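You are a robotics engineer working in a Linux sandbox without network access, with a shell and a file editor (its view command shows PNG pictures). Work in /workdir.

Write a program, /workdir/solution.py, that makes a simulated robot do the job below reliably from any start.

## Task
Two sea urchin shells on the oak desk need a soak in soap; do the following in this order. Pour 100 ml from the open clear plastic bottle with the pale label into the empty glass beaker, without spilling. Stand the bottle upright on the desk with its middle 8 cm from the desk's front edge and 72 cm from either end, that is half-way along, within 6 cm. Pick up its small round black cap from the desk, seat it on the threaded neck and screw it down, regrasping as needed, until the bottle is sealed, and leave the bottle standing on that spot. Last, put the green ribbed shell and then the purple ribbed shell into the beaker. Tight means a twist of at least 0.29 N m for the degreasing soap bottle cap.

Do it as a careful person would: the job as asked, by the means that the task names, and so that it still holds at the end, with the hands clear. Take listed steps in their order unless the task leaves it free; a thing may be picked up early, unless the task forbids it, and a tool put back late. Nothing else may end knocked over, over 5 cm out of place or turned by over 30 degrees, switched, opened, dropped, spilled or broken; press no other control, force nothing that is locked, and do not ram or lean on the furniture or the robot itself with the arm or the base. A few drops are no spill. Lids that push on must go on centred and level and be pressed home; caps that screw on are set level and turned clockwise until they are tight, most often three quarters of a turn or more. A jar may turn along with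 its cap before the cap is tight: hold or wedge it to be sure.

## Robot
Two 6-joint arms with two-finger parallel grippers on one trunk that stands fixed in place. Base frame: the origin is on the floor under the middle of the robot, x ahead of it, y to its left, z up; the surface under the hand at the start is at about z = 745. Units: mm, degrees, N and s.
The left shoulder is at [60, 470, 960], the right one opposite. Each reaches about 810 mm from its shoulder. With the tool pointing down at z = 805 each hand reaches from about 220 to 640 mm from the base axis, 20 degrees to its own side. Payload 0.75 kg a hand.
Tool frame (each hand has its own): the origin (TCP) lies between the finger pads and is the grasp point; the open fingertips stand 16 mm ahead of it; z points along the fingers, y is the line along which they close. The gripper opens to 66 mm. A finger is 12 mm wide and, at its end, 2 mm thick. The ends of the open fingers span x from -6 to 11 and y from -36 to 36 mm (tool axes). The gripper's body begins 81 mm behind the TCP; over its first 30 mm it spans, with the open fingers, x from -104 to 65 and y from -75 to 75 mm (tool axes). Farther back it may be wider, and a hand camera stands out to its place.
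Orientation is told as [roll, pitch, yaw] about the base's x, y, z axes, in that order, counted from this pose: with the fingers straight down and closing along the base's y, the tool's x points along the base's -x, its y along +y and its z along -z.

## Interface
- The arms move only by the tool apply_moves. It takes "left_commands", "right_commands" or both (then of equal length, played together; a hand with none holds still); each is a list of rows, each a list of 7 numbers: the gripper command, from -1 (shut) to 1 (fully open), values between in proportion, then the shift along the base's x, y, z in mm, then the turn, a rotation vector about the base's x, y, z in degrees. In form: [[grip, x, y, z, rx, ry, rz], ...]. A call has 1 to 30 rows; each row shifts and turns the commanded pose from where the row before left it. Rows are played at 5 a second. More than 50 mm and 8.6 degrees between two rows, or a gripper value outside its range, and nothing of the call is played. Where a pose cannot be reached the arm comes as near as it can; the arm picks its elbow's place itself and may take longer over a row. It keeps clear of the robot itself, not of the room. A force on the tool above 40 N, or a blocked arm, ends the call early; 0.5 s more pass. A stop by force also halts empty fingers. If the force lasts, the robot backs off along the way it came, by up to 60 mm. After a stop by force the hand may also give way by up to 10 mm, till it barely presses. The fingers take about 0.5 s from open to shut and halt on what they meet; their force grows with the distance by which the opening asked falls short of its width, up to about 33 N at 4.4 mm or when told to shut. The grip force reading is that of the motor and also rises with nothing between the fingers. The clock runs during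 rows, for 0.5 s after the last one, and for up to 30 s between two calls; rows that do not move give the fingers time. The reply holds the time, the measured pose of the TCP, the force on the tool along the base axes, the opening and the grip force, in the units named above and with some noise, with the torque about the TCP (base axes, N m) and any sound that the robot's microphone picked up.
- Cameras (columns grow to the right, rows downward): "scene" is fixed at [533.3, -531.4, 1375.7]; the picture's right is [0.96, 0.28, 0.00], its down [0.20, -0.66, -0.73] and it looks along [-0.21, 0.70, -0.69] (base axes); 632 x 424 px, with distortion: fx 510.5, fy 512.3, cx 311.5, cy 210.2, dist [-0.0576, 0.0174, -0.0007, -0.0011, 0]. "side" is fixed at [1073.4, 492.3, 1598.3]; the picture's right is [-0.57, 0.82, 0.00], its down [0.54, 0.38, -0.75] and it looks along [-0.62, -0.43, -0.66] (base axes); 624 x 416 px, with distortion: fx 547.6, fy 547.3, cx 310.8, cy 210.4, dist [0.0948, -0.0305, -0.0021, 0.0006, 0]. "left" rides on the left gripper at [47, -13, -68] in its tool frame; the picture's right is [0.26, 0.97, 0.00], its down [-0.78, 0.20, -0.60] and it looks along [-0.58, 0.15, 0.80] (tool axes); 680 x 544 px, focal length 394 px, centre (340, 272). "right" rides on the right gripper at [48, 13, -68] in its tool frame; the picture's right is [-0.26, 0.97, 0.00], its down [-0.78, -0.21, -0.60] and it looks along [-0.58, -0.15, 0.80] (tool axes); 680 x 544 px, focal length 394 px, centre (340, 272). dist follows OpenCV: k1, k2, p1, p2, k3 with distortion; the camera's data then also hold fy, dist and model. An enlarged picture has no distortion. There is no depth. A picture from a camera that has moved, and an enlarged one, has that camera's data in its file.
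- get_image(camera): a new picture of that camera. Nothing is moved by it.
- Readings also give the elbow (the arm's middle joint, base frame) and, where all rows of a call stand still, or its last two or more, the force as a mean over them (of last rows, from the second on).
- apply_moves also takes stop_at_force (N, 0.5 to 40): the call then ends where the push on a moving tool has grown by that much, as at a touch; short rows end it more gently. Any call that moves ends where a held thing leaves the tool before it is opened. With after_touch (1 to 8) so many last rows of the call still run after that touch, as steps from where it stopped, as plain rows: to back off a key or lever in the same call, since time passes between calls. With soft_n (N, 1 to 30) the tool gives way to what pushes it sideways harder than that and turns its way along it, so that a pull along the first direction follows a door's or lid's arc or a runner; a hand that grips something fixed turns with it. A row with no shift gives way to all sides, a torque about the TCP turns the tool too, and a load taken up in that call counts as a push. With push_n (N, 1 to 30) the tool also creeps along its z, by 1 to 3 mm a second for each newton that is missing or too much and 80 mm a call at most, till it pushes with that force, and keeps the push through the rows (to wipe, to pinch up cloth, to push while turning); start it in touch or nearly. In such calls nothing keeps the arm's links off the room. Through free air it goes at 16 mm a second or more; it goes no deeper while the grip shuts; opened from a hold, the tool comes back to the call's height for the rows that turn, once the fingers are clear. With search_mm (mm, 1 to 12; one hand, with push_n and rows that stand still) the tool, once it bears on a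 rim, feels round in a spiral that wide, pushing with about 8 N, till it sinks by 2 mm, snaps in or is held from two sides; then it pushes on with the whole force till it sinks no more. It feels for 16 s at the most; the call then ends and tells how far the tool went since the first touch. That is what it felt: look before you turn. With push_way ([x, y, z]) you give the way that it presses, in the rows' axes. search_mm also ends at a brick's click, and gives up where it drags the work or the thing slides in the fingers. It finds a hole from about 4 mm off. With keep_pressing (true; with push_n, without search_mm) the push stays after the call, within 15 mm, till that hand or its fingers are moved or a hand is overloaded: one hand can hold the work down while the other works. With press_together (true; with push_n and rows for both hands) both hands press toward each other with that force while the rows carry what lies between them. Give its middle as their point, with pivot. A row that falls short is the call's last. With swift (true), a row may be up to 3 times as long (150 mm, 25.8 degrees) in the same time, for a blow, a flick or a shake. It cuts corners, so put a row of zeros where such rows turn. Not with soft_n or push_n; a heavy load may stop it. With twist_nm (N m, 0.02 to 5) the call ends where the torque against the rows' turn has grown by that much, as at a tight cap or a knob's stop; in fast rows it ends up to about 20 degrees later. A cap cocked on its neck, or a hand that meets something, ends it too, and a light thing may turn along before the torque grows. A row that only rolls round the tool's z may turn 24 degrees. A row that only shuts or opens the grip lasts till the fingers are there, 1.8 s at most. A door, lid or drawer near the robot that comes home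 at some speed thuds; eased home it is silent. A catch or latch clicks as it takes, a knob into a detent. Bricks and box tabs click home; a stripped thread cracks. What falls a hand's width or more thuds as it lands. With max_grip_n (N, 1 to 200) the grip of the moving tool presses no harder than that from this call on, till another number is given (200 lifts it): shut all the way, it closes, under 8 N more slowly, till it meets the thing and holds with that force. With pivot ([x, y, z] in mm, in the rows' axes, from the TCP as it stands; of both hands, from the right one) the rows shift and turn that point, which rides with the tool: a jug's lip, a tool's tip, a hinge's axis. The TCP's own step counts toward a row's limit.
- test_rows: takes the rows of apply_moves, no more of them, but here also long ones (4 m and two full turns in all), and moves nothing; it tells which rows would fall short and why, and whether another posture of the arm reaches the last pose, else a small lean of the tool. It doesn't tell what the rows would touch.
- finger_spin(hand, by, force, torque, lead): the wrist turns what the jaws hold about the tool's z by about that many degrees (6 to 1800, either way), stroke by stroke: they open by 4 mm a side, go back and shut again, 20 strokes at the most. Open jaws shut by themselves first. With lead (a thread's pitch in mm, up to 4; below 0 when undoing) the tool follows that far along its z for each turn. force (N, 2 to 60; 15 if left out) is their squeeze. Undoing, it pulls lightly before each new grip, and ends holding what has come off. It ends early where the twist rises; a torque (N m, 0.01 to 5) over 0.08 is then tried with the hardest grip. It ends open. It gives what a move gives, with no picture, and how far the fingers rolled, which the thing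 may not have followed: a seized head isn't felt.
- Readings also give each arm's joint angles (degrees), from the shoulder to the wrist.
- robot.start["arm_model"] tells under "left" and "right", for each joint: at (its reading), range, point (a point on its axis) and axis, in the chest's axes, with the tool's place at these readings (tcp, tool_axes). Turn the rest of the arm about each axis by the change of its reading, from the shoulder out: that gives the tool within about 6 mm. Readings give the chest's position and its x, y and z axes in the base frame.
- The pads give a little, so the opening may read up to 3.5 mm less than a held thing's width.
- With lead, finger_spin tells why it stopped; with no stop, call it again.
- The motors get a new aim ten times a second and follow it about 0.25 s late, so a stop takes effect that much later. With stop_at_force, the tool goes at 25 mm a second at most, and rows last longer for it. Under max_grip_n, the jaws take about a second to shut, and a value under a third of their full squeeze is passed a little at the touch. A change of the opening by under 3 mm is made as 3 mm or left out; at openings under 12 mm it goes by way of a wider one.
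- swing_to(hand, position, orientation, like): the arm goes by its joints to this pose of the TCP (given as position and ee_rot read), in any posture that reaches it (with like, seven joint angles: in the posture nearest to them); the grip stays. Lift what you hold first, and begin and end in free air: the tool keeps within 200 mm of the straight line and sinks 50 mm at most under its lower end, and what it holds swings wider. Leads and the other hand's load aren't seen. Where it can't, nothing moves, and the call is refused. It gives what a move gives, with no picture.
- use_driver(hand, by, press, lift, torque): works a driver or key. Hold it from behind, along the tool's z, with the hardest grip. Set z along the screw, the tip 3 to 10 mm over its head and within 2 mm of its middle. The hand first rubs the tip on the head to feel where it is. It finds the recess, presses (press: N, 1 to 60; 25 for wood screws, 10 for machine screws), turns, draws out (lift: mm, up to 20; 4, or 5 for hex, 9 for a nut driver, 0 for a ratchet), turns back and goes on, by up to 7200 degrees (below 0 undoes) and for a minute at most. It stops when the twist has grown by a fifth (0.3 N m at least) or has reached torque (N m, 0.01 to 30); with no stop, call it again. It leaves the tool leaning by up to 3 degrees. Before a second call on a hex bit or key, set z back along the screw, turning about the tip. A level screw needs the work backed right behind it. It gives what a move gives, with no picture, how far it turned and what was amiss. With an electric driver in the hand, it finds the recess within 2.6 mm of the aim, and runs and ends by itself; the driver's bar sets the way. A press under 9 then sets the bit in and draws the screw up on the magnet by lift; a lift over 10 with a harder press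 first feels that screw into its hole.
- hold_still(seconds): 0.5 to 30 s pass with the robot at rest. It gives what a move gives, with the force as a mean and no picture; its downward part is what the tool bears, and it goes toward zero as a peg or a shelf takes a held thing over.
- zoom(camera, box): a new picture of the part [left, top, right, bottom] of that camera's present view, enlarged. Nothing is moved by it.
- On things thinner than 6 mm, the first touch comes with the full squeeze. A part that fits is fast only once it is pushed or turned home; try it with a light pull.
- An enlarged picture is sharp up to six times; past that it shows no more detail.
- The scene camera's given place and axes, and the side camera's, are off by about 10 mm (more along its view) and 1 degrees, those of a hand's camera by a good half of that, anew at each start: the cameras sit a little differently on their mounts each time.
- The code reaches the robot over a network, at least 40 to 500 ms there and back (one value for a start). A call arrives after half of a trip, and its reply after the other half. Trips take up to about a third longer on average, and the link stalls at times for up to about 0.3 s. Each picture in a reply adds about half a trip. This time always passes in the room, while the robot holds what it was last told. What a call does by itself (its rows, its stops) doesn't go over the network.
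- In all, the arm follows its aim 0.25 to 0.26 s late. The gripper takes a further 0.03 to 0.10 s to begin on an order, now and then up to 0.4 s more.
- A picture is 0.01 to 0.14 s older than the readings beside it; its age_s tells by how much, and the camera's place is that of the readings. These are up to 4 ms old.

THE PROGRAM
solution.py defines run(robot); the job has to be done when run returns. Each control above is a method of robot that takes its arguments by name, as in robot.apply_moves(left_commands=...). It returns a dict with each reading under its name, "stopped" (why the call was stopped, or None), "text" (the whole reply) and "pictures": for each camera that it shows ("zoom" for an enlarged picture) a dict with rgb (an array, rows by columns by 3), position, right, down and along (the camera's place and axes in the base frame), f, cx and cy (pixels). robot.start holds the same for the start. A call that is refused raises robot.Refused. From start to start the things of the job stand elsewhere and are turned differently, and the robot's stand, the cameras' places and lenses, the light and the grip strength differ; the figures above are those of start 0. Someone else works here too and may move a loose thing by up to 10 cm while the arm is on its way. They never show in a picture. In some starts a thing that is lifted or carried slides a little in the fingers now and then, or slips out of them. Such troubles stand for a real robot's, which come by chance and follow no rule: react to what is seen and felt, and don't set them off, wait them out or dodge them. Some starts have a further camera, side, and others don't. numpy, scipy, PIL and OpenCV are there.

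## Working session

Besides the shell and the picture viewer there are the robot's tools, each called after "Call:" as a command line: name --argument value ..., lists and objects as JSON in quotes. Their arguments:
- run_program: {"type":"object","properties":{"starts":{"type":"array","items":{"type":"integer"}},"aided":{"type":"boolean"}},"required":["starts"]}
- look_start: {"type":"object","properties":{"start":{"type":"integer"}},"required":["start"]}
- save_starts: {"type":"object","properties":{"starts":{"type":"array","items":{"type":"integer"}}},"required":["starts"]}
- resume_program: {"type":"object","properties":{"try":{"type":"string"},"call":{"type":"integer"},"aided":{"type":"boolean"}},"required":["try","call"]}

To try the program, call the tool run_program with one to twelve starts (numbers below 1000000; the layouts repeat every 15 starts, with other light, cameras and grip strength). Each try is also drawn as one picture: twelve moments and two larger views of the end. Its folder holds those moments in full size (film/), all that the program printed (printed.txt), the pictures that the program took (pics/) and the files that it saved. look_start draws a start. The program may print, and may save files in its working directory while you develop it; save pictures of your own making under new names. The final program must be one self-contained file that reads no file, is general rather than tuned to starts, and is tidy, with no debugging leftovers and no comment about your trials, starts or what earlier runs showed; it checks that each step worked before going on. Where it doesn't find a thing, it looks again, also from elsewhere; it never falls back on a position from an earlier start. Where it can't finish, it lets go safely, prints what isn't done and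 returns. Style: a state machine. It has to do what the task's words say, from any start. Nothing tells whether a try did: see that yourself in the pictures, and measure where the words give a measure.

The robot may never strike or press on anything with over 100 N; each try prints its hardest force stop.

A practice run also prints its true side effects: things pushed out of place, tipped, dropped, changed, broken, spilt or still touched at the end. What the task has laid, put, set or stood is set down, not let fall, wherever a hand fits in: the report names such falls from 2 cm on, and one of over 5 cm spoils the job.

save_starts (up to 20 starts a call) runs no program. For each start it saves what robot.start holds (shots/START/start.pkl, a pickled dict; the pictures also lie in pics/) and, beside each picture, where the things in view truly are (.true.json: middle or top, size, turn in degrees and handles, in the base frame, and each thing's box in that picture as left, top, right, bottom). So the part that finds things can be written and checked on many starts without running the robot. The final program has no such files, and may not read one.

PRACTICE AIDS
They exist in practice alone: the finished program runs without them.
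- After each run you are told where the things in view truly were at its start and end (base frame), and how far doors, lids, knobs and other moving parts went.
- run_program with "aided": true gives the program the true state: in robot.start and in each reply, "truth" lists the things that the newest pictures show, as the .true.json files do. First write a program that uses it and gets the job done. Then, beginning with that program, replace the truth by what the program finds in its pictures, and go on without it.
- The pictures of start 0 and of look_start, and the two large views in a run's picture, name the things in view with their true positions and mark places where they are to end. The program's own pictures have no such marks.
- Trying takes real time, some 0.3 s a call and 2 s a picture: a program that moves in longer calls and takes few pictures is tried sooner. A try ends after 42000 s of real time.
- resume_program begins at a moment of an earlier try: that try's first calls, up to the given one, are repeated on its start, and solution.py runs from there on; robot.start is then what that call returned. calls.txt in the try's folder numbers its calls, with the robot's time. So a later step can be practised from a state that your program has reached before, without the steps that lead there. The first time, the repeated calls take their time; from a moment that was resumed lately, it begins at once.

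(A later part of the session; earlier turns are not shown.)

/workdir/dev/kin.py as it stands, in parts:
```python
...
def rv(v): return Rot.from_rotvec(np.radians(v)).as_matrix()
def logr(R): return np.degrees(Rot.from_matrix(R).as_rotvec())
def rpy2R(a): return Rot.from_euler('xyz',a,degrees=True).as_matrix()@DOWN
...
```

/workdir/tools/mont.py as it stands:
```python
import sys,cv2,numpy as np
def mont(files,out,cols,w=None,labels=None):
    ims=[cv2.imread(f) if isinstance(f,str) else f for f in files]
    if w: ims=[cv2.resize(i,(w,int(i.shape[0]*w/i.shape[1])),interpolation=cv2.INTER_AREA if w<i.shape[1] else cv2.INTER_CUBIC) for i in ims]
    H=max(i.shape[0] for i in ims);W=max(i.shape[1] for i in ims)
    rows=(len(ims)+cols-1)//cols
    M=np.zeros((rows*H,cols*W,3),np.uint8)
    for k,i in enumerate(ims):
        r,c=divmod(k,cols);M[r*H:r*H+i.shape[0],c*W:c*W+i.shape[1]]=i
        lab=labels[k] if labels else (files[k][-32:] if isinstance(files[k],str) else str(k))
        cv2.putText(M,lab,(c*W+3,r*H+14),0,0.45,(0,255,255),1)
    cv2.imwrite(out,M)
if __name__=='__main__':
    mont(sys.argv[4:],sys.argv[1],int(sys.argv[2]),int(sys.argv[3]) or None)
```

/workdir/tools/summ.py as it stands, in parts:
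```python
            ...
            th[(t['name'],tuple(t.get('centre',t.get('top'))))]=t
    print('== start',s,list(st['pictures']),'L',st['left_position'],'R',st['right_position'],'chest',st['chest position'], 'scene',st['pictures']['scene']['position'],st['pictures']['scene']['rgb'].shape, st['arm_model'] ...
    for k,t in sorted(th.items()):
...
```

Call:
run_program --starts '[0,1,15]' --aided true

```text
start 0: the program ran to its end; ended at 169 s after 162 calls; force stops 0; side effects: none; picture: runs/003_start0/film.png
truly, at the start (base frame, mm): degreasing soap bottle middle [459.0, -39.0, 824.0], turned 43.0 degrees; lab beaker middle [625.0, 99.0, 792.0], turned -152.0 degrees; desk top top [672.0, -92.0, 745.0], turned -135.0 degrees; sea urchin shell middle [450.0, -164.0, 757.0], turned 66.0 degrees; sea urchin shell middle [523.0, -81.0, 757.0], turned 39.0 degrees; degreasing soap bottle cap middle [566.0, 170.0, 753.0], turned -135.0 degrees; mouse mat middle [339.0, -410.0, 746.0], turned -139.0 degrees; computer mouse middle [389.0, -431.0, 767.0], turned -65.0 degrees; keyboard middle [658.0, -156.0, 753.0], turned -134.0 degrees
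truly, at the end (base frame, mm): degreasing soap bottle middle [459.0, -39.0, 824.0], turned 43.0 degrees; lab beaker middle [625.0, 99.0, 792.0], turned -152.0 degrees; desk top top [672.0, -92.0, 745.0], turned -135.0 degrees; sea urchin shell middle [450.0, -164.0, 757.0], turned 66.0 degrees; sea urchin shell middle [523.0, -81.0, 757.0], turned 39.0 degrees; desk lamp shade middle [439.0, -678.0, 1059.0], turned to -0.0 degrees (shut -10.0, open 45.0); wide monitor power button middle [508.0, -579.0, 861.0], slid to -0.0 (shut 0.0, open 3.0); desk lamp lower arm middle [385.0, -760.0, 930.0], turned to -0.0 degrees (shut -30.0, open 20.0); computer mouse middle [389.0, -431.0, 767.0], turned -65.0 degrees; desk lamp switch middle [367.0, -699.0, 783.0], turned to -0.0 degrees (shut 0.0, open 50.0); mouse mat middle [339.0, -410.0, 746.0], turned -139.0 degrees; desk lamp middle [407.0, -739.0, 770.0], turned -135.0 degrees; model van middle [651.0, -559.0, 788.0], turned -143.0 degrees
truly, parts that move: desk lamp shade turns from -10 (shut) to 45 (open) degrees: -0 at the start, -0 to -0 on the way, -0 at the end; desk lamp lower arm turns from -30 (shut) to 20 (open) degrees: -0 at the start, -0 to -0 on the way, -0 at the end; desk lamp switch turns from 0 (shut) to 50 (open) degrees: -0 at the start, -0 to -0 on the way, -0 at the end; earbud case lid turns from 0 (shut) to 110 (open) degrees: -0 at the start, -0 to -0 on the way, -0 at the end; desk lamp upper arm turns from -30 (shut) to 40 (open) degrees: -0 at the start, -0 to -0 on the way, -0 at the end; wide monitor power button slides from 0 (shut) to 3 (open) mm: -0 at the start, -0 to -0 on the way, -0 at the end
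-0.5  0.2]
right 5 [ 373. -266.  981.] [373.3, -267.6, 969.7] [ 57.2  -4.8 128.8 -67.8  55.8 110.5] [-0.1  1.8  0.1  0.3  0.1 -0.2]
right 6 [ 433. -260.  981.] [430.0, -260.8, 976.3] [29.4 14.5 85.9  0.  79.6 30.1] [ 0.2  0.2  0.8 -0.2 -0.1  0.3]
right 7 [ 380. -252.  976.] [379.8, -251.7, 961.3] [26.7  8.6 96.6 15.2 77.9 76.5] [ 0.3  2.1  0.1 -0.5  0.  -0.2]
right 8 [ 483. -302. 1000.] [481.1, -301.9, 994.7] [ 20.4  31.1  57.6   2.8 106.1  10.9] [ 0.2  0.2  0.7  0.  -0.2  0.4]
right 9 [ 435. -361.  979.] [434.1, -359.6, 964.4] [16.2  7.7 95.9  0.  76.5 24.5] [ 0.2  2.2  0.   0.1  0.3 -0.1]
right 10 [ 385. -330.  993.] [385.7, -330.4, 983.3] [ 47.8 -12.1 133.9 -68.   52.4 105.8] [-0.1  1.7  0.   0.4  0.3 -0.2]
right 11 [333. -52. 979.] [333.3, -54.5, 972.7] [51.4 34.2 56.4 13.8 95.4 67.1] [-0.1  0.1  1.  -0.3 -0.4  0.1]
right 12 [ 398. -363.  989.] [397.0, -360.9, 977.0] [ 17.6   0.6 103.1   0.   76.4  66.5] [ 0.3  2.  -0.1  0.1  0.3  0.1]
right 13 [ 396. -354.  993.] [395.7, -355.6, 982.4] [ 27.  -19.3 132.3 -27.4  32.3  41.3] [-0.1  1.5  0.   0.   0.4  0.1]
right 14 [ 435. -261. 1029.] [433.7, -263.3, 1023.3] [29.1 13.7 78.   0.  88.3 79. ] [-0.1  0.1  0.9 -0.1 -0.4 -0.3]
right 15 [ 383. -202. 1009.] [383.8, -201.4, 998.5] [39.7 12.3 83.8  0.  83.9 61.3] [-0.1  1.4  0.   0.2  0.2  0.4]
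right 16 [ 465. -292. 1007.] [464.8, -291.0, 990.0] [ 35.8   0.2 109.3 -38.8  47.4  66.9] [ 0.   2.1  0.   0.4  0.2 -0.1]
right 17 [ 454. -173. 1016.] [452.5, -176.3, 1008.9] [ 53.6  10.3 101.9 -62.1  53.   92.9] [-0.2  0.1  1.   0.4 -0.4  0. ]
right 18 [ 401. -251. 1010.] [400.5, -251.4, 997.3] [32.7  9.4 87.5  0.  83.1 82.8] [ 0.1  1.3  0.8 -0.2 -0.4  0.1]
right 19 [ 390. -132.  991.] [389.5, -134.5, 985.8] [45.7 23.3 70.6  0.  86.  97.6] [-0.2  0.1  1.   0.1 -0.3 -0.4]
right 20 [ 405. -100. 1000.] [403.9, -103.1, 993.4] [ 61.7  27.5  71.2 -40.4  82.8 155. ] [-0.2  0.3  0.5  0.6  0.4 -0.4]
right 21 [ 309. -106. 1005.] [309.6, -102.8, 986.4] [55.7 16.5 78.5  0.  85.1 92.7] [ 0.2  2.6 -0.4 -0.3  0.   0.3]
right 22 [ 494. -165.  998.] [493.0, -164.8, 991.3] [ 29.6  41.8  39.3  14.9 102.3  78.7] [ 0.3  0.5  0.3 -0.3  0.1  0.3]
right 23 [ 460. -182. 1021.] [460.5, -180.6, 998.8] [ 55.2  23.9  80.5 -55.7  82.2 102.1] [-0.2  2.7 -0.3  0.6  0.4 -0.4]
right 24 [ 411. -228. 1010.] [412.6, -226.9, 990.1] [27.8 15.7 80.1 14.5 88.2 74.2] [ 0.2  2.4  0.2 -0.2 -0.2  0.1]
right 25 [ 410. -216. 1006.] [410.6, -216.1, 987.9] [36.  14.7 81.   0.  84.4 44.5] [-0.2  2.3  0.1  0.2  0.1  0.3]

start 1: the program ran to its end; ended at 193 s after 162 calls; force stops 0; side effects: none; picture: runs/003_start1/film.png
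truly, at the start (base frame, mm): degreasing soap bottle middle [397.0, 89.0, 824.0], turned 49.0 degrees; lab beaker middle [510.0, 349.0, 792.0], turned -56.0 degrees; desk top top [640.0, 210.0, 745.0], turned -90.0 degrees; sea urchin shell middle [506.0, -53.0, 757.0], turned -96.0 degrees; sea urchin shell middle [555.0, 114.0, 757.0], turned 70.0 degrees; degreasing soap bottle cap middle [380.0, 320.0, 753.0], turned -90.0 degrees; folded invoice middle [435.0, 505.0, 745.0], its own corners [[321.0, 534.0, 745.0], [490.0, 401.0, 745.0], [549.0, 476.0, 745.0], [380.0, 609.0, 745.0]], 100% lying open; leaflet middle [510.0, 585.0, 745.0], its own corners [[406.0, 617.0, 745.0], [559.0, 488.0, 745.0], [614.0, 553.0, 745.0], [461.0, 682.0, 745.0]], 100% lying open; earbud case lid middle [389.0, 700.0, 765.0], turned to -0.0 degrees (shut 0.0, open 110.0)
truly, at the end (base frame, mm): degreasing soap bottle middle [397.0, 89.0, 824.0], turned 49.0 degrees; lab beaker middle [510.0, 349.0, 792.0], turned -56.0 degrees; desk top top [640.0, 210.0, 745.0], turned -90.0 degrees; sea urchin shell middle [506.0, -53.0, 757.0], turned -96.0 degrees; sea urchin shell middle [555.0, 114.0, 757.0], turned 70.0 degrees; folded invoice middle [435.0, 505.0, 745.0], its own corners [[321.0, 534.0, 745.0], [490.0, 401.0, 745.0], [549.0, 476.0, 745.0], [380.0, 609.0, 745.0]], 100% lying open; earbud case lid middle [389.0, 700.0, 765.0], turned to -0.0 degrees (shut 0.0, open 110.0); leaflet middle [510.0, 585.0, 745.0], its own corners [[406.0, 617.0, 745.0], [559.0, 488.0, 745.0], [614.0, 553.0, 745.0], [461.0, 682.0, 745.0]], 100% lying open; earbud case middle [390.0, 700.0, 753.0], turned -78.0 degrees; degreasing soap bottle cap middle [380.0, 320.0, 753.0], turned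 -90.0 degrees; laptop middle [696.0, 640.0, 830.0], turned -40.0 degrees
truly, parts that move: earbud case lid turns from 0 (shut) to 110 (open) degrees: -0 at the start, -0 to -0 on the way, -0 at the end; desk lamp shade turns from -10 (shut) to 45 (open) degrees: -0 at the start, -0 to -0 on the way, -0 at the end; wide monitor power button slides from 0 (shut) to 3 (open) mm: -0 at the start, -0 to -0 on the way, -0 at the end; desk lamp switch turns from 0 (shut) to 50 (open) degrees: -0 at the start, -0 to -0 on the way, -0 at the end
0.2  0.3]
right 5 [ 373. -266.  981.] [373.5, -267.2, 971.5] [ 57.2  -4.8 128.9 -67.8  55.7 110.5] [-0.2  1.6 -0.1  0.3  0.2  0.1]
right 6 [ 433. -260.  981.] [429.1, -261.3, 975.5] [29.4 14.5 85.9  0.  79.6 30.1] [ 0.1  0.1  1.1  0.  -0.3  0. ]
right 7 [ 380. -252.  976.] [380.4, -251.0, 962.4] [26.7  8.6 96.6 15.2 77.9 76.5] [ 0.2  2.   0.  -0.2  0.  -0.2]
right 8 [ 483. -302. 1000.] [481.2, -302.1, 993.9] [ 20.4  31.1  57.6   2.8 106.1  10.9] [ 0.1  0.2  0.9  0.1 -0.4  0.2]
right 9 [ 435. -361.  979.] [435.1, -359.8, 965.6] [16.2  7.7 95.9  0.  76.5 24.5] [ 0.1  2.1 -0.2  0.1  0.2 -0.1]
right 10 [ 385. -330.  993.] [386.2, -330.6, 984.7] [ 47.8 -12.2 134.  -68.   52.4 105.8] [-0.3  1.5 -0.1  0.3  0.  -0.3]
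right 11 [333. -52. 979.] [333.3, -54.2, 971.2] [51.4 34.2 56.4 13.8 95.3 67.1] [-0.1  0.3  0.9 -0.2 -0.3  0.2]
right 12 [ 398. -363.  989.] [398.0, -361.5, 977.9] [ 17.6   0.6 103.1   0.   76.3  66.5] [ 0.1  1.9 -0.3  0.3  0.4  0.1]
right 13 [ 396. -354.  993.] [396.1, -354.4, 984.1] [ 26.9 -19.3 132.3 -27.4  32.3  41.2] [ 0.   1.4 -0.1  0.2  0.3  0.2]
right 14 [ 435. -261. 1029.] [433.4, -263.8, 1022.3] [29.1 13.7 78.   0.  88.3 79. ] [-0.1  0.3  0.8 -0.1 -0.1 -0.1]
right 15 [ 383. -202. 1009.] [384.8, -202.3, 994.5] [39.7 12.2 83.9  0.  83.9 61.3] [-0.2  1.9  0.1 -0.1  0.   0. ]
right 16 [ 465. -292. 1007.] [465.4, -290.3, 992.1] [ 35.7   0.2 109.3 -38.8  47.4  66.9] [ 0.1  1.8  0.1  0.3 -0.1 -0.2]
right 17 [ 454. -173. 1016.] [452.1, -175.8, 1008.8] [ 53.6  10.3 102.  -62.1  53.   92.9] [-0.1  0.2  0.8  0.5 -0.2 -0.2]
right 18 [ 401. -251. 1010.] [399.6, -252.5, 999.7] [32.6  9.4 87.6  0.  83.1 82.8] [ 0.1  0.9  0.7 -0.2 -0.2 -0.1]
right 19 [ 390. -132.  991.] [389.4, -134.6, 984.9] [45.7 23.3 70.7  0.  86.  97.6] [-0.2  0.3  0.8  0.  -0.1 -0.1]
right 20 [ 405. -100. 1000.] [405.4, -100.8, 996.7] [ 61.7  27.5  71.3 -40.4  82.7 155. ] [-0.1  0.2  0.1  0.3  0.  -0.1]
right 21 [ 309. -106. 1005.] [309.5, -103.6, 988.5] [55.7 16.4 78.5  0.  85.1 92.7] [ 0.1  2.2  0.1  0.  -0.4  0.2]
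right 22 [ 494. -165.  998.] [492.6, -165.7, 989.8] [ 29.6  41.7  39.3  14.9 102.2  78.7] [ 0.3  0.4  0.9 -0.6 -0.2  0.2]
right 23 [ 460. -182. 1021.] [460.4, -180.3, 1000.2] [ 55.2  23.8  80.6 -55.7  82.2 102.1] [-0.1  2.5 -0.3  0.7  0.2 -0.1]
right 24 [ 411. -228. 1010.] [410.0, -228.7, 988.9] [27.8 15.6 80.1 14.5 88.2 74.2] [ 0.1  2.2  0.9 -0.2 -0.2  0.1]
right 25 [ 410. -216. 1006.] [411.1, -215.2, 989.2] [36.  14.7 81.   0.  84.4 44.5] [-0.1  2.3 -0.1  0.1  0.   0.4]

start 15: the program ran to its end; ended at 182 s after 162 calls; force stops 0; side effects: none; picture: runs/003_start15/film.png
truly, at the start (base frame, mm): degreasing soap bottle middle [459.0, -39.0, 824.0], turned 43.0 degrees; lab beaker middle [625.0, 99.0, 792.0], turned -152.0 degrees; desk top top [672.0, -92.0, 745.0], turned -135.0 degrees; sea urchin shell middle [450.0, -164.0, 757.0], turned 66.0 degrees; sea urchin shell middle [523.0, -81.0, 757.0], turned 39.0 degrees; mouse mat middle [339.0, -410.0, 746.0], turned -139.0 degrees; computer mouse middle [389.0, -431.0, 767.0], turned -65.0 degrees; keyboard middle [658.0, -156.0, 753.0], turned -134.0 degrees; degreasing soap bottle cap middle [566.0, 170.0, 753.0], turned -135.0 degrees
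truly, at the end (base frame, mm): degreasing soap bottle middle [459.0, -39.0, 824.0], turned 43.0 degrees; lab beaker middle [625.0, 99.0, 792.0], turned -152.0 degrees; desk top top [672.0, -92.0, 745.0], turned -135.0 degrees; sea urchin shell middle [450.0, -164.0, 757.0], turned 66.0 degrees; sea urchin shell middle [523.0, -81.0, 757.0], turned 39.0 degrees; desk lamp shade middle [439.0, -678.0, 1059.0], turned to -0.0 degrees (shut -10.0, open 45.0); wide monitor power button middle [508.0, -579.0, 861.0], slid to -0.0 (shut 0.0, open 3.0); desk lamp lower arm middle [385.0, -760.0, 930.0], turned to -0.0 degrees (shut -30.0, open 20.0); computer mouse middle [389.0, -431.0, 767.0], turned -65.0 degrees; desk lamp switch middle [367.0, -699.0, 783.0], turned to -0.0 degrees (shut 0.0, open 50.0); mouse mat middle [339.0, -410.0, 746.0], turned -139.0 degrees; desk lamp middle [407.0, -739.0, 770.0], turned -135.0 degrees; model van middle [651.0, -559.0, 788.0], turned -143.0 degrees
truly, parts that move: desk lamp shade turns from -10 (shut) to 45 (open) degrees: -0 at the start, -0 to -0 on the way, -0 at the end; desk lamp lower arm turns from -30 (shut) to 20 (open) degrees: -0 at the start, -0 to -0 on the way, -0 at the end; desk lamp switch turns from 0 (shut) to 50 (open) degrees: -0 at the start, -0 to -0 on the way, -0 at the end; earbud case lid turns from 0 (shut) to 110 (open) degrees: -0 at the start, -0 to -0 on the way, -0 at the end; desk lamp upper arm turns from -30 (shut) to 40 (open) degrees: -0 at the start, -0 to -0 on the way, -0 at the end; wide monitor power button slides from 0 (shut) to 3 (open) mm: -0 at the start, -0 to -0 on the way, -0 at the end
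  0.1 -0.1  0.4]
right 5 [ 373. -266.  981.] [373.7, -267.3, 970.6] [ 57.2  -4.7 128.8 -67.8  55.8 110.5] [-0.3  1.6 -0.1  0.8  0.1 -0.7]
right 6 [ 433. -260.  981.] [430.5, -260.7, 976.6] [29.4 14.5 85.9  0.  79.6 30.1] [ 0.1  0.1  0.8  0.  -0.4 -0.1]
right 7 [ 380. -252.  976.] [379.7, -251.6, 961.2] [26.7  8.6 96.6 15.2 77.9 76.5] [ 0.1  2.2  0.  -0.1  0.2 -0.2]
right 8 [ 483. -302. 1000.] [481.3, -301.9, 994.8] [ 20.4  31.1  57.6   2.8 106.1  10.8] [ 0.1  0.2  0.8  0.1 -0.2  0.3]
right 9 [ 435. -361.  979.] [434.8, -359.4, 964.6] [16.2  7.7 95.9  0.  76.5 24.5] [ 0.1  2.3 -0.2  0.2  0.3 -0.4]
right 10 [ 385. -330.  993.] [385.5, -330.7, 983.2] [ 47.8 -12.1 133.9 -68.   52.4 105.8] [-0.1  1.6  0.1  0.2  0.2  0.2]
right 11 [333. -52. 979.] [333.4, -53.9, 972.6] [51.4 34.2 56.4 13.8 95.3 67.1] [-0.1  0.2  0.9 -0.1 -0.4  0. ]
right 12 [ 398. -363.  989.] [397.7, -361.2, 977.1] [ 17.6   0.6 103.1   0.   76.4  66.5] [ 0.1  2.  -0.1  0.2  0.2  0.2]
right 13 [ 396. -354.  993.] [396.4, -354.8, 983.1] [ 26.9 -19.3 132.2 -27.4  32.3  41.2] [ 0.   1.6 -0.1  0.2  0.5  0.1]
right 14 [ 435. -261. 1029.] [433.8, -262.9, 1023.5] [29.1 13.7 78.   0.  88.3 79. ] [-0.1  0.1  0.8  0.  -0.3 -0.1]
right 15 [ 383. -202. 1009.] [384.9, -202.7, 999.3] [39.7 12.3 83.8  0.  83.9 61.3] [-0.3  1.4 -0.1  0.1  0.3  0. ]
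right 16 [ 465. -292. 1007.] [464.9, -290.5, 990.2] [ 35.7   0.2 109.3 -38.8  47.4  66.9] [ 0.2  2.2 -0.3  0.5  0.5 -0.2]
right 17 [ 454. -173. 1016.] [452.5, -176.0, 1008.9] [ 53.6  10.3 101.9 -62.1  53.   92.9] [-0.2  0.2  0.9  0.4 -0.3 -0.1]
right 18 [ 401. -251. 1010.] [400.4, -251.6, 996.4] [32.7  9.4 87.6  0.  83.1 82.8] [ 0.1  1.3  0.9 -0.2 -0.6  0.1]
right 19 [ 390. -132.  991.] [389.8, -134.3, 986.1] [45.7 23.3 70.7  0.  86.  97.6] [-0.3  0.3  0.6  0.3 -0.1 -0.4]
right 20 [ 405. -100. 1000.] [405.1, -101.5, 995.7] [ 61.7  27.5  71.2 -40.4  82.8 155. ] [-0.2  0.1  0.5  0.4 -0.2  0. ]
right 21 [ 309. -106. 1005.] [309.3, -103.4, 986.4] [55.7 16.4 78.5  0.  85.1 92.7] [ 0.1  2.5  0.1 -0.1 -0.4  0.4]
right 22 [ 494. -165.  998.] [492.8, -165.4, 991.3] [ 29.6  41.7  39.3  14.9 102.2  78.7] [ 0.3  0.4  0.7 -0.5 -0.1  0.3]
right 23 [ 460. -182. 1021.] [460.9, -181.1, 999.7] [ 55.2  23.9  80.5 -55.7  82.2 102.1] [-0.2  2.5  0.   0.4  0.1 -0.3]
right 24 [ 411. -228. 1010.] [412.7, -226.9, 991.2] [27.8 15.7 80.1 14.5 88.2 74.2] [ 0.1  2.4  0.1  0.  -0.2  0.1]
right 25 [ 410. -216. 1006.] [410.5, -215.7, 988.2] [36.  14.7 81.   0.  84.4 44.5] [0.  2.3 0.  0.  0.1 0.3]
```

```bash
cd /workdir; cat > dev/sfm.py <<'E'
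"offline: true camera poses by bundle adjustment"
import numpy as np, cv2, pickle, sys, itertools
from kin import *
import scipy.sparse as sp, scipy.sparse.linalg as spl
def camR(p): return Rot.from_matrix(np.array([p['right'],p['down'],p['along']]).T).as_matrix()
def norm_pts(p,uv):
    K=np.array([[p['f'],0,p['cx']],[0,p.get('fy',p['f']),p['cy']],[0,0,1]])
    return cv2.undistortPoints(np.float64(uv).reshape(-1,1,2),K,np.array(p.get('dist',[0.]*5))).reshape(-1,2)
def feats(p,mask=None):
    g=cv2.cvtColor(p['rgb'],cv2.COLOR_RGB2GRAY)
    g=cv2.createCLAHE(2.0,(6,6)).apply(g)
    k,d=cv2.SIFT_create(2500,contrastThreshold=0.025,enable_precise_upscale=True).detectAndCompute(g,mask)
    uv=np.array([x.pt for x in k]); d=np.sqrt(d/d.sum(1,keepdims=True))
    return norm_pts(p,uv+HALF),d.astype(np.float32)
HALF=0.5
def match(a,b):
    S=a[1]@b[1].T
    i1=S.argmax(1); s1=S[np.arange(len(S)),i1]; j=S.argmax(0); S[np.arange(len(S)),i1]=-1; s2=S.max(1)
    ok=(np.sqrt(np.maximum(2-2*s1,0))<0.8*np.sqrt(2-2*s2))&(j[i1]==np.arange(len(S)))
    return np.c_[np.nonzero(ok)[0],i1[ok]]
def tri(C,D):
    A=np.eye(3)[None]-D[:,:,None]*D[:,None,:]
    return np.linalg.solve(A.sum(0)+1e-9*np.eye(3),np.einsum('nij,nj->i',A,C))
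def ba(C,R,X,ci,pi,uv,C0,R0,wp,wr,iters=15,huber=1.5/400):
    n=len(C);m=len(X)
    for it in range(iters):
        Pc=np.einsum('nji,nj->ni',R[ci],X[pi]-C[ci]); z=np.maximum(Pc[:,2],20)
        r=Pc[:,:2]/z[:,None]-uv
        e=np.linalg.norm(r,axis=1); h=huber*max(1,30*0.6**it); w=400/0.5/np.sqrt(1+(e/h)**2)
        Jp=np.zeros((len(ci),2,3));Jp[:,0,0]=Jp[:,1,1]=1/z;Jp[:,:,2]=-Pc[:,:2]/z[:,None]**2
        JX=Jp@R[ci].transpose(0,2,1)*w[:,None,None]
        JC=np.concatenate([-JX,np.cross(JX,(X[pi]-C[ci])[:,None,:])],2)
        rr=r*w[:,None]
        rows=np.arange(2*len(ci)).reshape(-1,2)
        A=sp.csr_matrix((JC.ravel(),(np.repeat(rows.ravel(),6),(ci[:,None,None]*6+np.arange(6)+0*rows[:,:,None]).ravel())),shape=(2*len(ci),6*n))
        B=sp.csr_matrix((JX.ravel(),(np.repeat(rows.ravel(),3),(pi[:,None,None]*3+np.arange(3)+0*rows[:,:,None]).ravel())),shape=(2*len(ci),3*m))
        V=np.zeros((m,3,3));np.add.at(V,pi,JX.transpose(0,2,1)@JX);V+=np.eye(3)*1e-4
        Vi=sp.bsr_matrix((np.linalg.inv(V),np.arange(m),np.arange(m+1)),shape=(3*m,3*m))
        W=A.T@B; gc=A.T@rr.ravel(); gx=B.T@rr.ravel()
        pw=np.c_[np.tile(wp,(3,1)).T,np.tile(wr,(3,1)).T].ravel()**2
        pr=np.c_[C-C0,Rot.from_matrix(R@R0.transpose(0,2,1)).as_rotvec()].ravel()
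        S=(A.T@A-W@Vi@W.T).toarray()+np.diag(pw)
        dc=-np.linalg.solve(S,gc+pw*pr-W@(Vi@gx)); dx=-(Vi@(gx+W.T@dc))
        dc=dc.reshape(-1,6);C=C+dc[:,:3];R=Rot.from_rotvec(dc[:,3:]).as_matrix()@R;X=X+dx.reshape(-1,3)
    return C,R,X,e*400
def solve(pics,masks):
    F=[feats(p,m) for p,m in zip(pics,masks)]
    C0=np.array([p['position'] for p in pics]);R0=np.array([camR(p) for p in pics])
    par={}
    def find(a):
        while par.setdefault(a,a)!=a: a=par[a]
        return a
    for i,j in itertools.combinations(range(len(pics)),2):
        m=match(F[i],F[j])
        if len(m)<12: continue
        a=F[i][0][m[:,0]];b=F[j][0][m[:,1]]
        da=np.c_[a,np.ones(len(a))]@R0[i].T;db=np.c_[b,np.ones(len(a))]@R0[j].T
        da/=np.linalg.norm(da,axis=1)[:,None];db/=np.linalg.norm(db,axis=1)[:,None]
        t=C0[j]-C0[i];t/=np.linalg.norm(t); ok=np.abs(np.cross(da,db)@t)<0.15
        m=m[ok];a=a[ok];b=b[ok]
        if len(m)<12: continue
        E,inl=cv2.findEssentialMat(a,b,np.eye(3),cv2.USAC_MAGSAC,0.999,1.5/400)
        if inl is None or inl.sum()<12: continue
        for x,y in m[inl.ravel()>0]: par[find((i,x))]=find((j,y))
    T={}
    for k in list(par): T.setdefault(find(k),[]).append(k)
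    ci=[];pi=[];uv=[];X=[]
    for t in T.values():
        c=[k[0] for k in t]
        if len(set(c))<len(c) or len(c)<3: continue
        u=np.array([F[a][0][b] for a,b in t]);D=np.einsum('nij,nj->ni',R0[c],np.c_[u,np.ones(len(u))]);D/=np.linalg.norm(D,axis=1)[:,None]
        x=tri(C0[c],D); d=((x-C0[c])*D).sum(1)
        if d.min()<120 or d.max()>5000 or np.max(np.linalg.norm(x-C0[c]-d[:,None]*D,axis=1)/d)>0.15: continue
        ci+=c;pi+=[len(X)]*len(c);uv+=list(u);X.append(x)
    ci,pi,uv,X=map(np.array,(ci,pi,uv,X))
    wp=np.full(len(C0),1/8.);wr=np.full(len(C0),1/np.radians(4))
    C,R,X,e=ba(C0,R0,X,ci,pi,uv,C0,R0,wp,wr,20)
    ok=e<2.0; cnt=np.bincount(pi[ok],minlength=len(X)); ok&=cnt[pi]>=3
    ci,pi,uv=ci[ok],pi[ok],uv[ok]; u,pi=np.unique(pi,return_inverse=True);X=X[u]
    C,R,X,e=ba(C,R,X,ci,pi,uv,C0,R0,wp,wr,12)
    print('points',len(X),'obs',len(ci),'median err',np.median(e),np.bincount(ci,minlength=len(C)))
    return C,R,X,ci,pi,uv
if __name__=='__main__':
    d=sys.argv[1]; st,LOG=pickle.load(open(d+'/log.pkl','rb'))
    pics=[l[2]['pictures'][l[0]] for l in LOG]; M={}
    for h in ('left','right'):
        g=np.array([p['rgb'].astype(np.float32)[...,0] for p,l in zip(pics,LOG) if l[0]==h])
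        m=(np.percentile(g,80,axis=0)<85).astype(np.uint8); M[h]=255-255*cv2.dilate(m,np.ones((15,15)))
        cv2.imwrite(d+f'/mask_{h}.png',M[h])
    pickle.dump(solve(pics,[M.get(l[0]) for l in LOG]),open(d+'/sfm.pkl','wb'))
E
cd dev; time (for s in 0 1 15; do python3 sfm.py ../runs/003_start$s; done); cd ..; P=runs/003_start0; python3 tools/mont.py view/a.png 5 380 $P/mask_left.png $P/mask_right.png $(ls $P/pics/*left.png | sed -n 2,10p) $(ls $P/pics/*right.png | sed -n 2,10p)
```

```text
points 3764 obs 17266 median err 0.1750128206913213 [   0    0  520 1291  109   66  976   42   30  764   70   53  998 1222
 1213  486 1346   67  588 1143  591  151 1199   52 1259   20  656   31
   24   47   83   53   83   36  140   92   94   31   41  327   56   31
   85  162   24   35   92  145  102   91  123   41  157  128]
points 1900 obs 8099 median err 0.199303329973654 [  0   4 143  31 192 143  42 169  36  25 108 313  37  84  57  12  97 116
 109  58  60  41 102 182  83  90  80  91 102 101  59 383  22  70  46 327
  66  90  99 382 592  23 509 342  89  52 550 466 151 301 250  84 364  74]
points 2793 obs 12314 median err 0.22456725628514893 [  0   5 326 953  71  57 612  31   9 575  52  49 697 881 767 348 836  42
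 430 834 413 112 834  31 838   3 518  17  20  51  91  37  92  30 131  88
  87  38  23 258  45  24  69 128  30  35  68 112  85  72  90  28 116 125]
real	0m55.291s
user	1m36.282s
sys	0m1.673s
```

View /workdir/view/a.png

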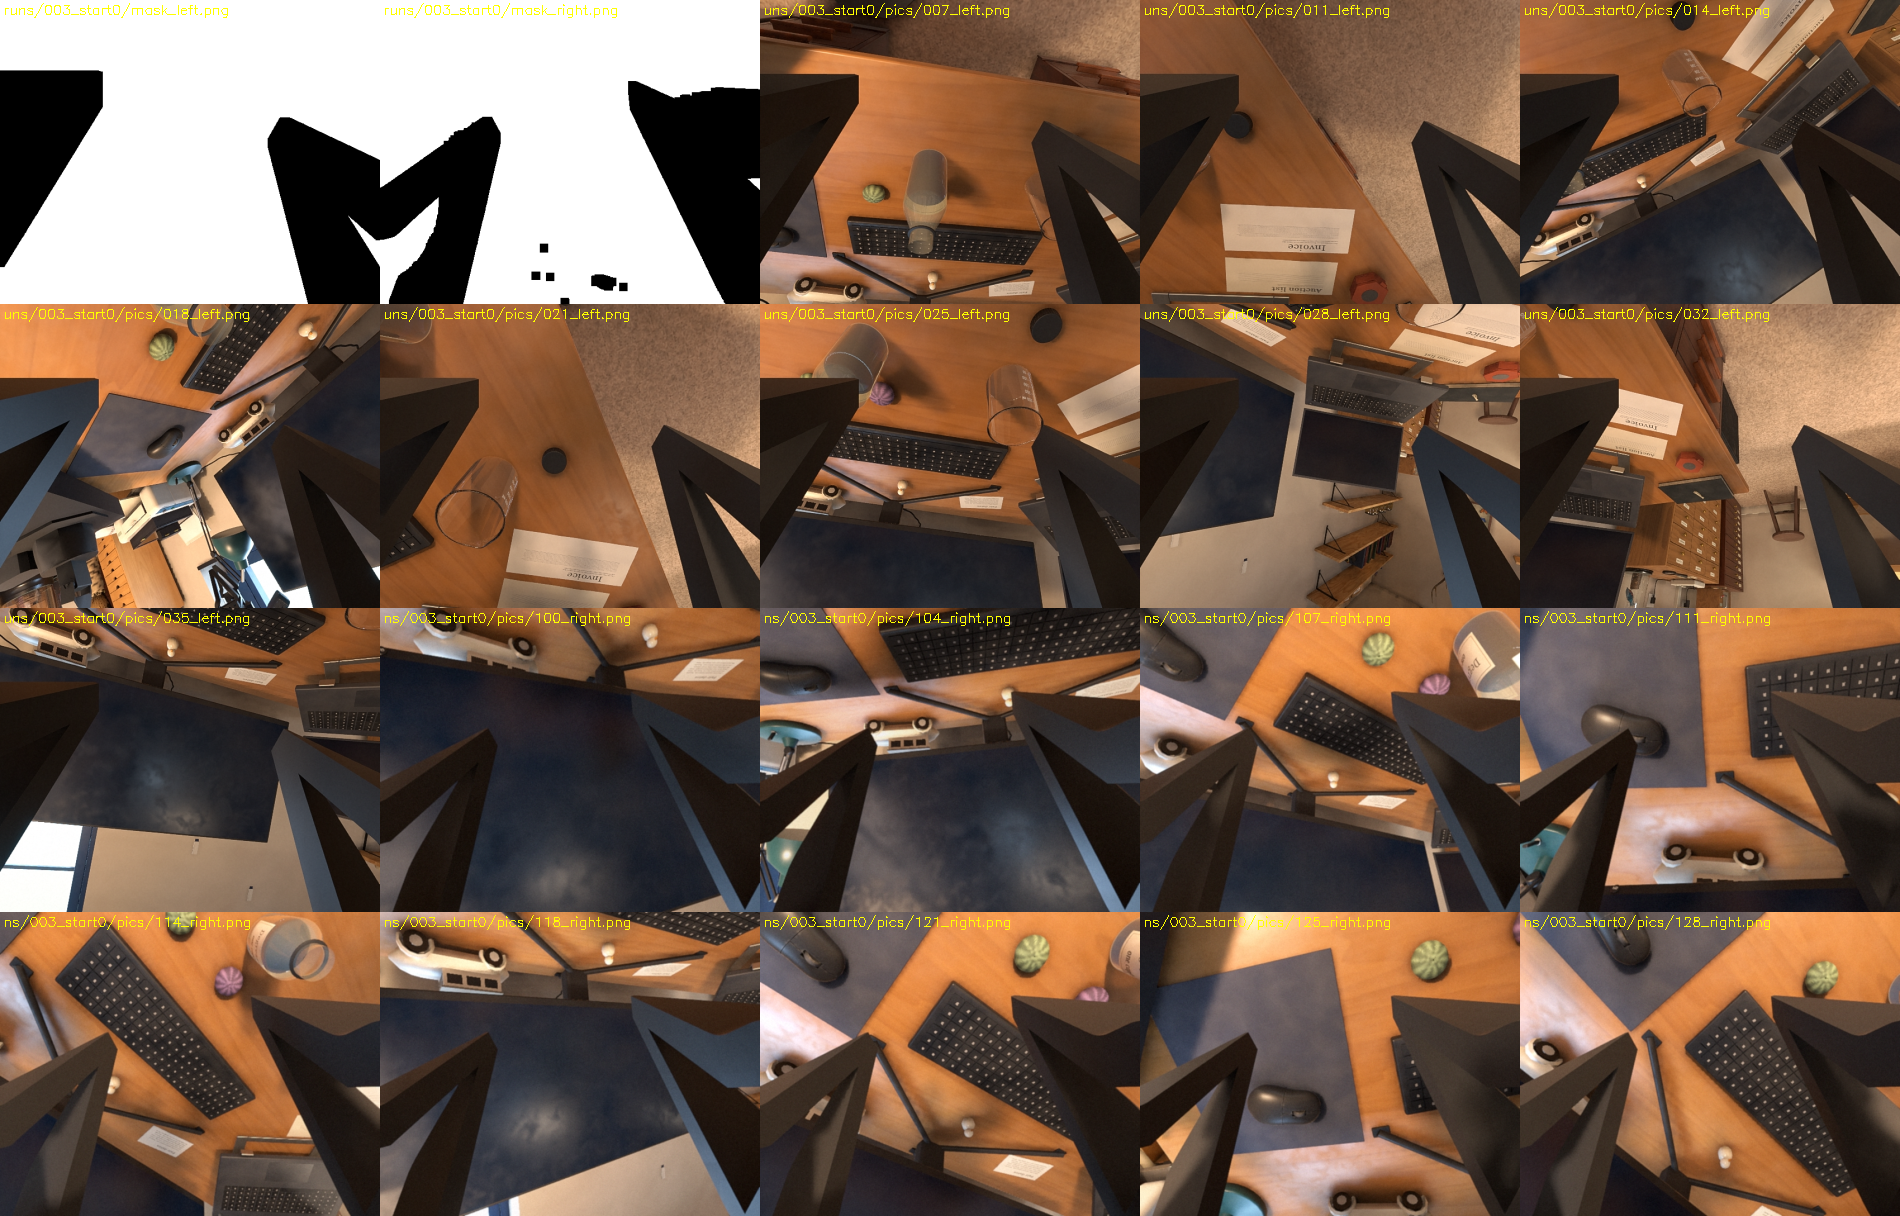

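```bash
cd /workdir; cat > dev/errs.py <<'E'
import sys,pickle,numpy as np
from kin import *
from sfm import camR
from scipy.optimize import least_squares
np.set_printoptions(suppress=True,linewidth=200,precision=2)
def load(d):
    st,LOG=pickle.load(open(d+'/log.pkl','rb')); C,R,X,ci,pi,uv=pickle.load(open(d+'/sfm.pkl','rb'))
    cnt=np.bincount(ci,minlength=len(C))
    obs=[]
    th=np.linspace(0,2*np.pi,48); 
    for k,l in enumerate(LOG):
        if l[1] is None or cnt[k]<25: continue
        p=l[2]['pictures'][l[0]]
        tr=l[2]['truth']; tr=tr['things'] if isinstance(tr,dict) else tr
        for t in tr:
            if 'box' not in t or t['name'] not in('sea urchin shell','degreasing soap bottle cap'): continue
            c=np.array(t['centre']);r=t['size'][0]/2;h=t['size'][2]/2
            if 'cap' in t['name']: P=np.concatenate([np.c_[r*np.cos(th),r*np.sin(th),0*th+s*h] for s in(-1,1)])
            else: P=np.concatenate([np.c_[r*np.cos(th)*np.cos(e),r*np.sin(th)*np.cos(e),0*th+np.sin(e)*h] for e in np.linspace(-1.5,1.5,11)])
            obs.append((k,P+c,np.array(t['box']),p))
    def res(g):
        G=rv(g[:3]);out=[]
        for k,P,b,p in obs:
            c=G@(C[k]-[450,0,750])*(1+g[6])+[450,0,750]+g[3:6];Q=(P-c)@(G@R[k]);u=Q[:,:2]/Q[:,2:]*p['f']+[p['cx'],p['cy']]
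            bb=np.r_[u.min(0),u.max(0)]; out.append((bb[:2]+bb[2:]-b[:2]-b[2:])/2)
        return np.concatenate(out)
    s=least_squares(res,np.zeros(7),loss='cauchy',f_scale=1.,x_scale=[1,1,1,5,5,5,.01]);g=s.x
    print(d,'gauge',g,'box res',np.median(np.abs(s.fun)),len(obs))
    G=rv(g[:3]);C=(C-[450,0,750])@G.T*(1+g[6])+[450,0,750]+g[3:6];R=G@R;X=(X-[450,0,750])@G.T*(1+g[6])+[450,0,750]+g[3:6]
    z=X[:,2];z=z[abs(z-745)<6];print('desk z',np.median(z),z.std(),len(z))
    return st,LOG,C,R,cnt
if __name__=='__main__':
  st,LOG,C,R,cnt=load(sys.argv[1])
  for k,l in enumerate(LOG):
    if l[1] is None or cnt[k]<25: continue
    h=l[0];p=l[2]['pictures'][h];r=l[1];Rt=rpy2R(r[h+'_ee_rot']);pt=np.array(r[h+'_position'])
    dR=R[k]@camR(p).T; tcp=C[k]+dR@(pt-p['position'])
    q=np.array(r[h+'_joint angles'])[[0,1,3,4,5,6]]
    print(h[0],cnt[k],q.round(0),'rot(tool)',Rt.T@logr(dR),'tcp err(tool)',(Rt.T@(tcp-pt)).round(1))
E
cd dev; python3 errs.py ../runs/003_start0
```

```text
Traceback (most recent call last):
  File "/workdir/dev/errs.py", line 33, in <module>
    st,LOG,C,R,cnt=load(sys.argv[1])
                   ~~~~^^^^^^^^^^^^^
  File "/workdir/dev/errs.py", line 27, in load
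    s=least_squares(res,np.zeros(7),loss='cauchy',f_scale=1.,x_scale=[1,1,1,5,5,5,.01]);g=s.x
  File "/workdir/dev/errs.py", line 26, in res
    return np.concatenate(out)
           ~~~~~~~~~~~~~~^^^^^
ValueError: need at least one array to concatenate
```

```bash
cd /workdir; python3 -c "
import pickle
st,L=pickle.load(open('runs/003_start0/log.pkl','rb'))
print(str(L[3][2]['truth'])[:700]); print(str(L[3][1]['truth'])[:300])"
```

```text
[{'name': 'degreasing soap bottle', 'centre': [459.0, -39.0, 824.0], 'size': [60.0, 60.0, 158.0], 'yaw': 43.0, 'tilt': 0, 'foot_top_z': [745.0, 903.0]}, {'name': 'lab beaker', 'centre': [625.0, 99.0, 792.0], 'size': [75.0, 71.0, 95.0], 'yaw': -152.0, 'tilt': 0, 'foot_top_z': [745.0, 840.0]}, {'name': 'desk top', 'top': [672.0, -92.0, 745.0], 'size': [1400.0, 640.0], 'yaw': -135.0}, {'name': 'sea urchin shell', 'centre': [450.0, -164.0, 757.0], 'size': [41.0, 41.0, 24.0], 'yaw': 66.0, 'tilt': 0, 'foot_top_z': [745.0, 768.0]}, {'name': 'sea urchin shell', 'centre': [523.0, -81.0, 757.0], 'size': [43.0, 43.0, 25.0], 'yaw': 39.0, 'tilt': 0, 'foot_top_z': [745.0, 770.0]}, {'name': 'desk lamp shad
[{'name': 'degreasing soap bottle', 'centre': [459.0, -39.0, 824.0], 'size': [60.0, 60.0, 158.0], 'yaw': 43.0, 'tilt': 0, 'foot_top_z': [745.0, 903.0]}, {'name': 'lab beaker', 'centre': [625.0, 99.0, 792.0], 'size': [75.0, 71.0, 95.0], 'yaw': -152.0, 'tilt': 0, 'foot_top_z': [745.0, 840.0]}, {'name'
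```

```bash
cd /workdir; python3 - <<'E'
s=open('dev/errs.py').read()
s=s.replace("""            if 'box' not in t or t['name']""","""            if t['name']""")
s=s.replace("""            obs.append((k,P+c,np.array(t['box']),p))""","""            Q=(P+c-C[k])@R[k]
            if Q[:,2].min()<50: continue
            u=Q[:,:2]/Q[:,2:]*p['f']+[p['cx'],p['cy']];lo=(u.min(0)-22).astype(int);hi=(u.max(0)+22).astype(int)
            if lo.min()<0 or hi[0]>680 or hi[1]>544: continue
            w=cv2.GaussianBlur(p['rgb'][lo[1]:hi[1],lo[0]:hi[0]].astype(np.float32),(0,0),0.7)+4
            ch=w/w.sum(2,keepdims=True); bg=np.median(np.r_[ch[0],ch[-1],ch[:,0],ch[:,-1]],axis=0); dd=np.linalg.norm(ch-bg,axis=2)
            fg=np.median(dd[dd.shape[0]//2-8:dd.shape[0]//2+8,dd.shape[1]//2-8:dd.shape[1]//2+8])
            n,lab,stt,_=cv2.connectedComponentsWithStats((dd>fg*0.55).astype(np.uint8))
            if n<2: continue
            j=1+stt[1:,4].argmax(); b=np.r_[stt[j,:2],stt[j,:2]+stt[j,2:4]]+np.r_[lo,lo]
            if np.abs((b[2:]-b[:2])-np.ptp(u,axis=0)).max()>3.5: continue
            obs.append((k,P+c,b,p))""").replace("import sys,","import cv2,sys,")
open('dev/errs.py','w').write(s)
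E
cd dev; python3 errs.py ../runs/003_start0
```

```text
../runs/003_start0 gauge [-3.48 -2.7  -0.77  6.87 -8.5  -3.27 -0.  ] box res 0.2579505945437859 22
desk z 745.786104183765 2.813835712194448 55
l 520 [54. 19. 77.  0. 85.  5.] rot(tool) [-0.52 -3.15  2.02] tcp err(tool) [ 0.3  0.7 25.4]
l 1291 [ 23.  37.  50.   6. 108.  24.] rot(tool) [ 2.1  -2.54  2.53] tcp err(tool) [-6.7 10.1 25.3]
l 109 [ 52.  -0. 105. -37.  55.   6.] rot(tool) [-1.28 -2.65  0.96] tcp err(tool) [ 3.3 -7.  15.1]
l 66 [ 53.  16.  87.   4.  38. -66.] rot(tool) [-3.13 -0.61  2.64] tcp err(tool) [-7.1 -9.2  9.2]
l 976 [ 34.  51.  27.  11. 113.  46.] rot(tool) [ 2.58 -2.18  2.6 ] tcp err(tool) [-6.4  9.8 22.1]
l 42 [ 39.  21.  74.   4.  68. -10.] rot(tool) [-0.45 -3.02  2.28] tcp err(tool) [ 1.1  1.9 16.3]
l 30 [ 63.  45.  45. -52.  72.  75.] rot(tool) [ 2.06 -1.96  0.47] tcp err(tool) [-2.9 10.8  5.7]
l 764 [ 25.  -1. 101. -13.  66.  39.] rot(tool) [ 2.73 -2.11  1.32] tcp err(tool) [ 0.7 12.6 24.4]
l 70 [ 56.  14.  96. -41.  24.  50.] rot(tool) [ 0.74 -2.86  2.  ] tcp err(tool) [1.2 1.4 3.3]
l 53 [60. 17. 82. -1. 62.  2.] rot(tool) [-0.92 -3.06  2.41] tcp err(tool) [ 3.  -1.7 19. ]
l 998 [ 51.  30.  64.  -2. 102.  -9.] rot(tool) [-1.21 -2.95  1.75] tcp err(tool) [-4.6 -0.6 27.6]
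l 1222 [36. 17. 86. -0. 80. 26.] rot(tool) [ 1.78 -2.84  2.07] tcp err(tool) [-3.   8.  25.3]
l 1213 [51. 23. 67.  0. 91. 60.] rot(tool) [ 2.84 -1.99  2.04] tcp err(tool) [-2.1 11.5 24.3]
l 486 [ 28.  -7. 130. -73.  20. 146.] rot(tool) [3.26 0.75 0.63] tcp err(tool) [-6.2 20.5 13.8]
l 1346 [33. 14. 84.  2. 97.  9.] rot(tool) [ 0.87 -3.16  2.25] tcp err(tool) [-4.4  7.5 30.7]
l 67 [ 60.  27.  63. -10.  75.  31.] rot(tool) [ 0.7  -3.12  1.88] tcp err(tool) [ 4.2  3.1 15.5]
l 588 [34. 29. 64. -0. 87. -4.] rot(tool) [ 0.1  -3.22  2.05] tcp err(tool) [-0.3  4.6 21. ]
l 1143 [31. 20. 76.  0. 87. 48.] rot(tool) [ 3.07 -1.76  2.08] tcp err(tool) [-5.1 12.  25. ]
l 591 [ 61.  26.  69. -18.  77.  65.] rot(tool) [ 2.51 -2.21  1.42] tcp err(tool) [ 1.3  9.7 18.3]
l 151 [ 39.   6. 100. -32.  48.  54.] rot(tool) [ 2.16 -2.36  0.91] tcp err(tool) [ 3.2 10.  13.5]
l 1199 [35.  9. 93.  0. 79.  6.] rot(tool) [ 0.63 -3.19  2.05] tcp err(tool) [-0.2  6.2 26.5]
l 52 [ 26.   5. 106.  32.  42. -52.] rot(tool) [-1.2  -2.69  2.74] tcp err(tool) [ 4.8  1.3 12.3]
l 1259 [ 31.   6.  89.  -2. 101.  -8.] rot(tool) [-0.12 -3.22  2.07] tcp err(tool) [-2.5  5.  33.5]
l 656 [ 49.   1. 104. -14.  61.  42.] rot(tool) [ 1.8  -2.78  1.62] tcp err(tool) [ 3.8  8.1 21.5]
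l 31 [ 55.  37.  54. -14.  53.  23.] rot(tool) [ 0.3  -2.92  2.  ] tcp err(tool) [-2.   1.3  6.2]
r 47 [ 59.  42.  52. -38.  97. 103.] rot(tool) [-0.01 -3.65 -6.17] tcp err(tool) [  9.3   5.5 -17.7]
r 83 [ 49.   1. 108. -18.  61.  58.] rot(tool) [ 2.44 -3.2  -7.62] tcp err(tool) [  6.6  15.2 -12. ]
r 53 [16. 20. 80. 13. 88. 59.] rot(tool) [ 0.26 -3.99 -6.94] tcp err(tool) [12.1  2.7 -9.8]
r 83 [ 37.  41.  32.   0. 107.  21.] rot(tool) [ 3.53 -2.49 -6.54] tcp err(tool) [ 7.9 17.8 -8.8]
r 36 [ 57.  -3. 129. -68.  56. 110.] rot(tool) [ 0.79 -3.14 -7.8 ] tcp err(tool) [ -0.8  13.8 -21.8]
r 140 [30. 15. 87. -0. 80. 30.] rot(tool) [ 3.   -3.06 -6.84] tcp err(tool) [  7.6  13.8 -11.4]
r 92 [27. 11. 97. 15. 78. 76.] rot(tool) [-0.19 -3.84 -7.05] tcp err(tool) [10.   3.1 -5.3]
r 94 [ 21.  31.  58.   3. 106.  11.] rot(tool) [ 3.56 -2.27 -5.86] tcp err(tool) [  7.8  16.2 -11.4]
r 31 [16. 10. 96.  0. 77. 24.] rot(tool) [ 2.77 -3.25 -6.81] tcp err(tool) [  8.6  11.9 -14.7]
r 41 [ 48. -10. 134. -68.  53. 106.] rot(tool) [ 0.95 -3.3  -7.77] tcp err(tool) [ -1.3  14.4 -24.1]
r 327 [51. 34. 57. 14. 95. 67.] rot(tool) [ 1.79 -3.6  -6.35] tcp err(tool) [ 6.6 11.8  2.3]
r 56 [ 18.   3. 103.   0.  77.  67.] rot(tool) [ 0.17 -3.89 -6.77] tcp err(tool) [ 11.6   3.6 -14. ]
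r 31 [ 27. -18. 132. -27.  33.  41.] rot(tool) [ 2.58 -3.01 -8.66] tcp err(tool) [  1.7  17.7 -19.8]
r 85 [29. 14. 79. -0. 88. 79.] rot(tool) [ 0.02 -3.8  -6.67] tcp err(tool) [ 13.2   3.7 -11.9]
r 162 [40. 14. 84.  0. 84. 62.] rot(tool) [ 1.54 -3.87 -6.72] tcp err(tool) [11.8 10.7 -7.5]
r 35 [ 53.  10. 103. -62.  53.  93.] rot(tool) [ 1.   -3.01 -8.14] tcp err(tool) [ -0.8  14.1 -22.5]
r 92 [33. 11. 88. -0. 83. 83.] rot(tool) [-0.19 -3.86 -6.77] tcp err(tool) [ 12.2   3.5 -10.4]
r 145 [46. 23. 72.  0. 86. 97.] rot(tool) [-0.55 -3.78 -6.78] tcp err(tool) [12.4  3.  -6.2]
r 102 [ 62.  28.  72. -40.  83. 155.] rot(tool) [-2.74 -2.26 -6.88] tcp err(tool) [  9.3  -4.2 -16.2]
r 91 [56. 19. 78. -0. 85. 93.] rot(tool) [ 0.36 -3.97 -6.62] tcp err(tool) [12.1  8.2 -1. ]
r 123 [ 30.  42.  40.  15. 102.  79.] rot(tool) [ 0.23 -3.78 -6.56] tcp err(tool) [12.   4.  -6.8]
r 41 [ 55.  27.  80. -55.  83. 102.] rot(tool) [ 0.03 -3.45 -6.58] tcp err(tool) [  1.1   4.9 -24.2]
r 157 [28. 18. 80. 14. 88. 74.] rot(tool) [ 0.19 -3.88 -6.81] tcp err(tool) [11.5  4.2 -5.6]
r 128 [36. 17. 81.  0. 84. 45.] rot(tool) [ 2.44 -3.38 -6.7 ] tcp err(tool) [ 8.9 12.8 -9.1]
```

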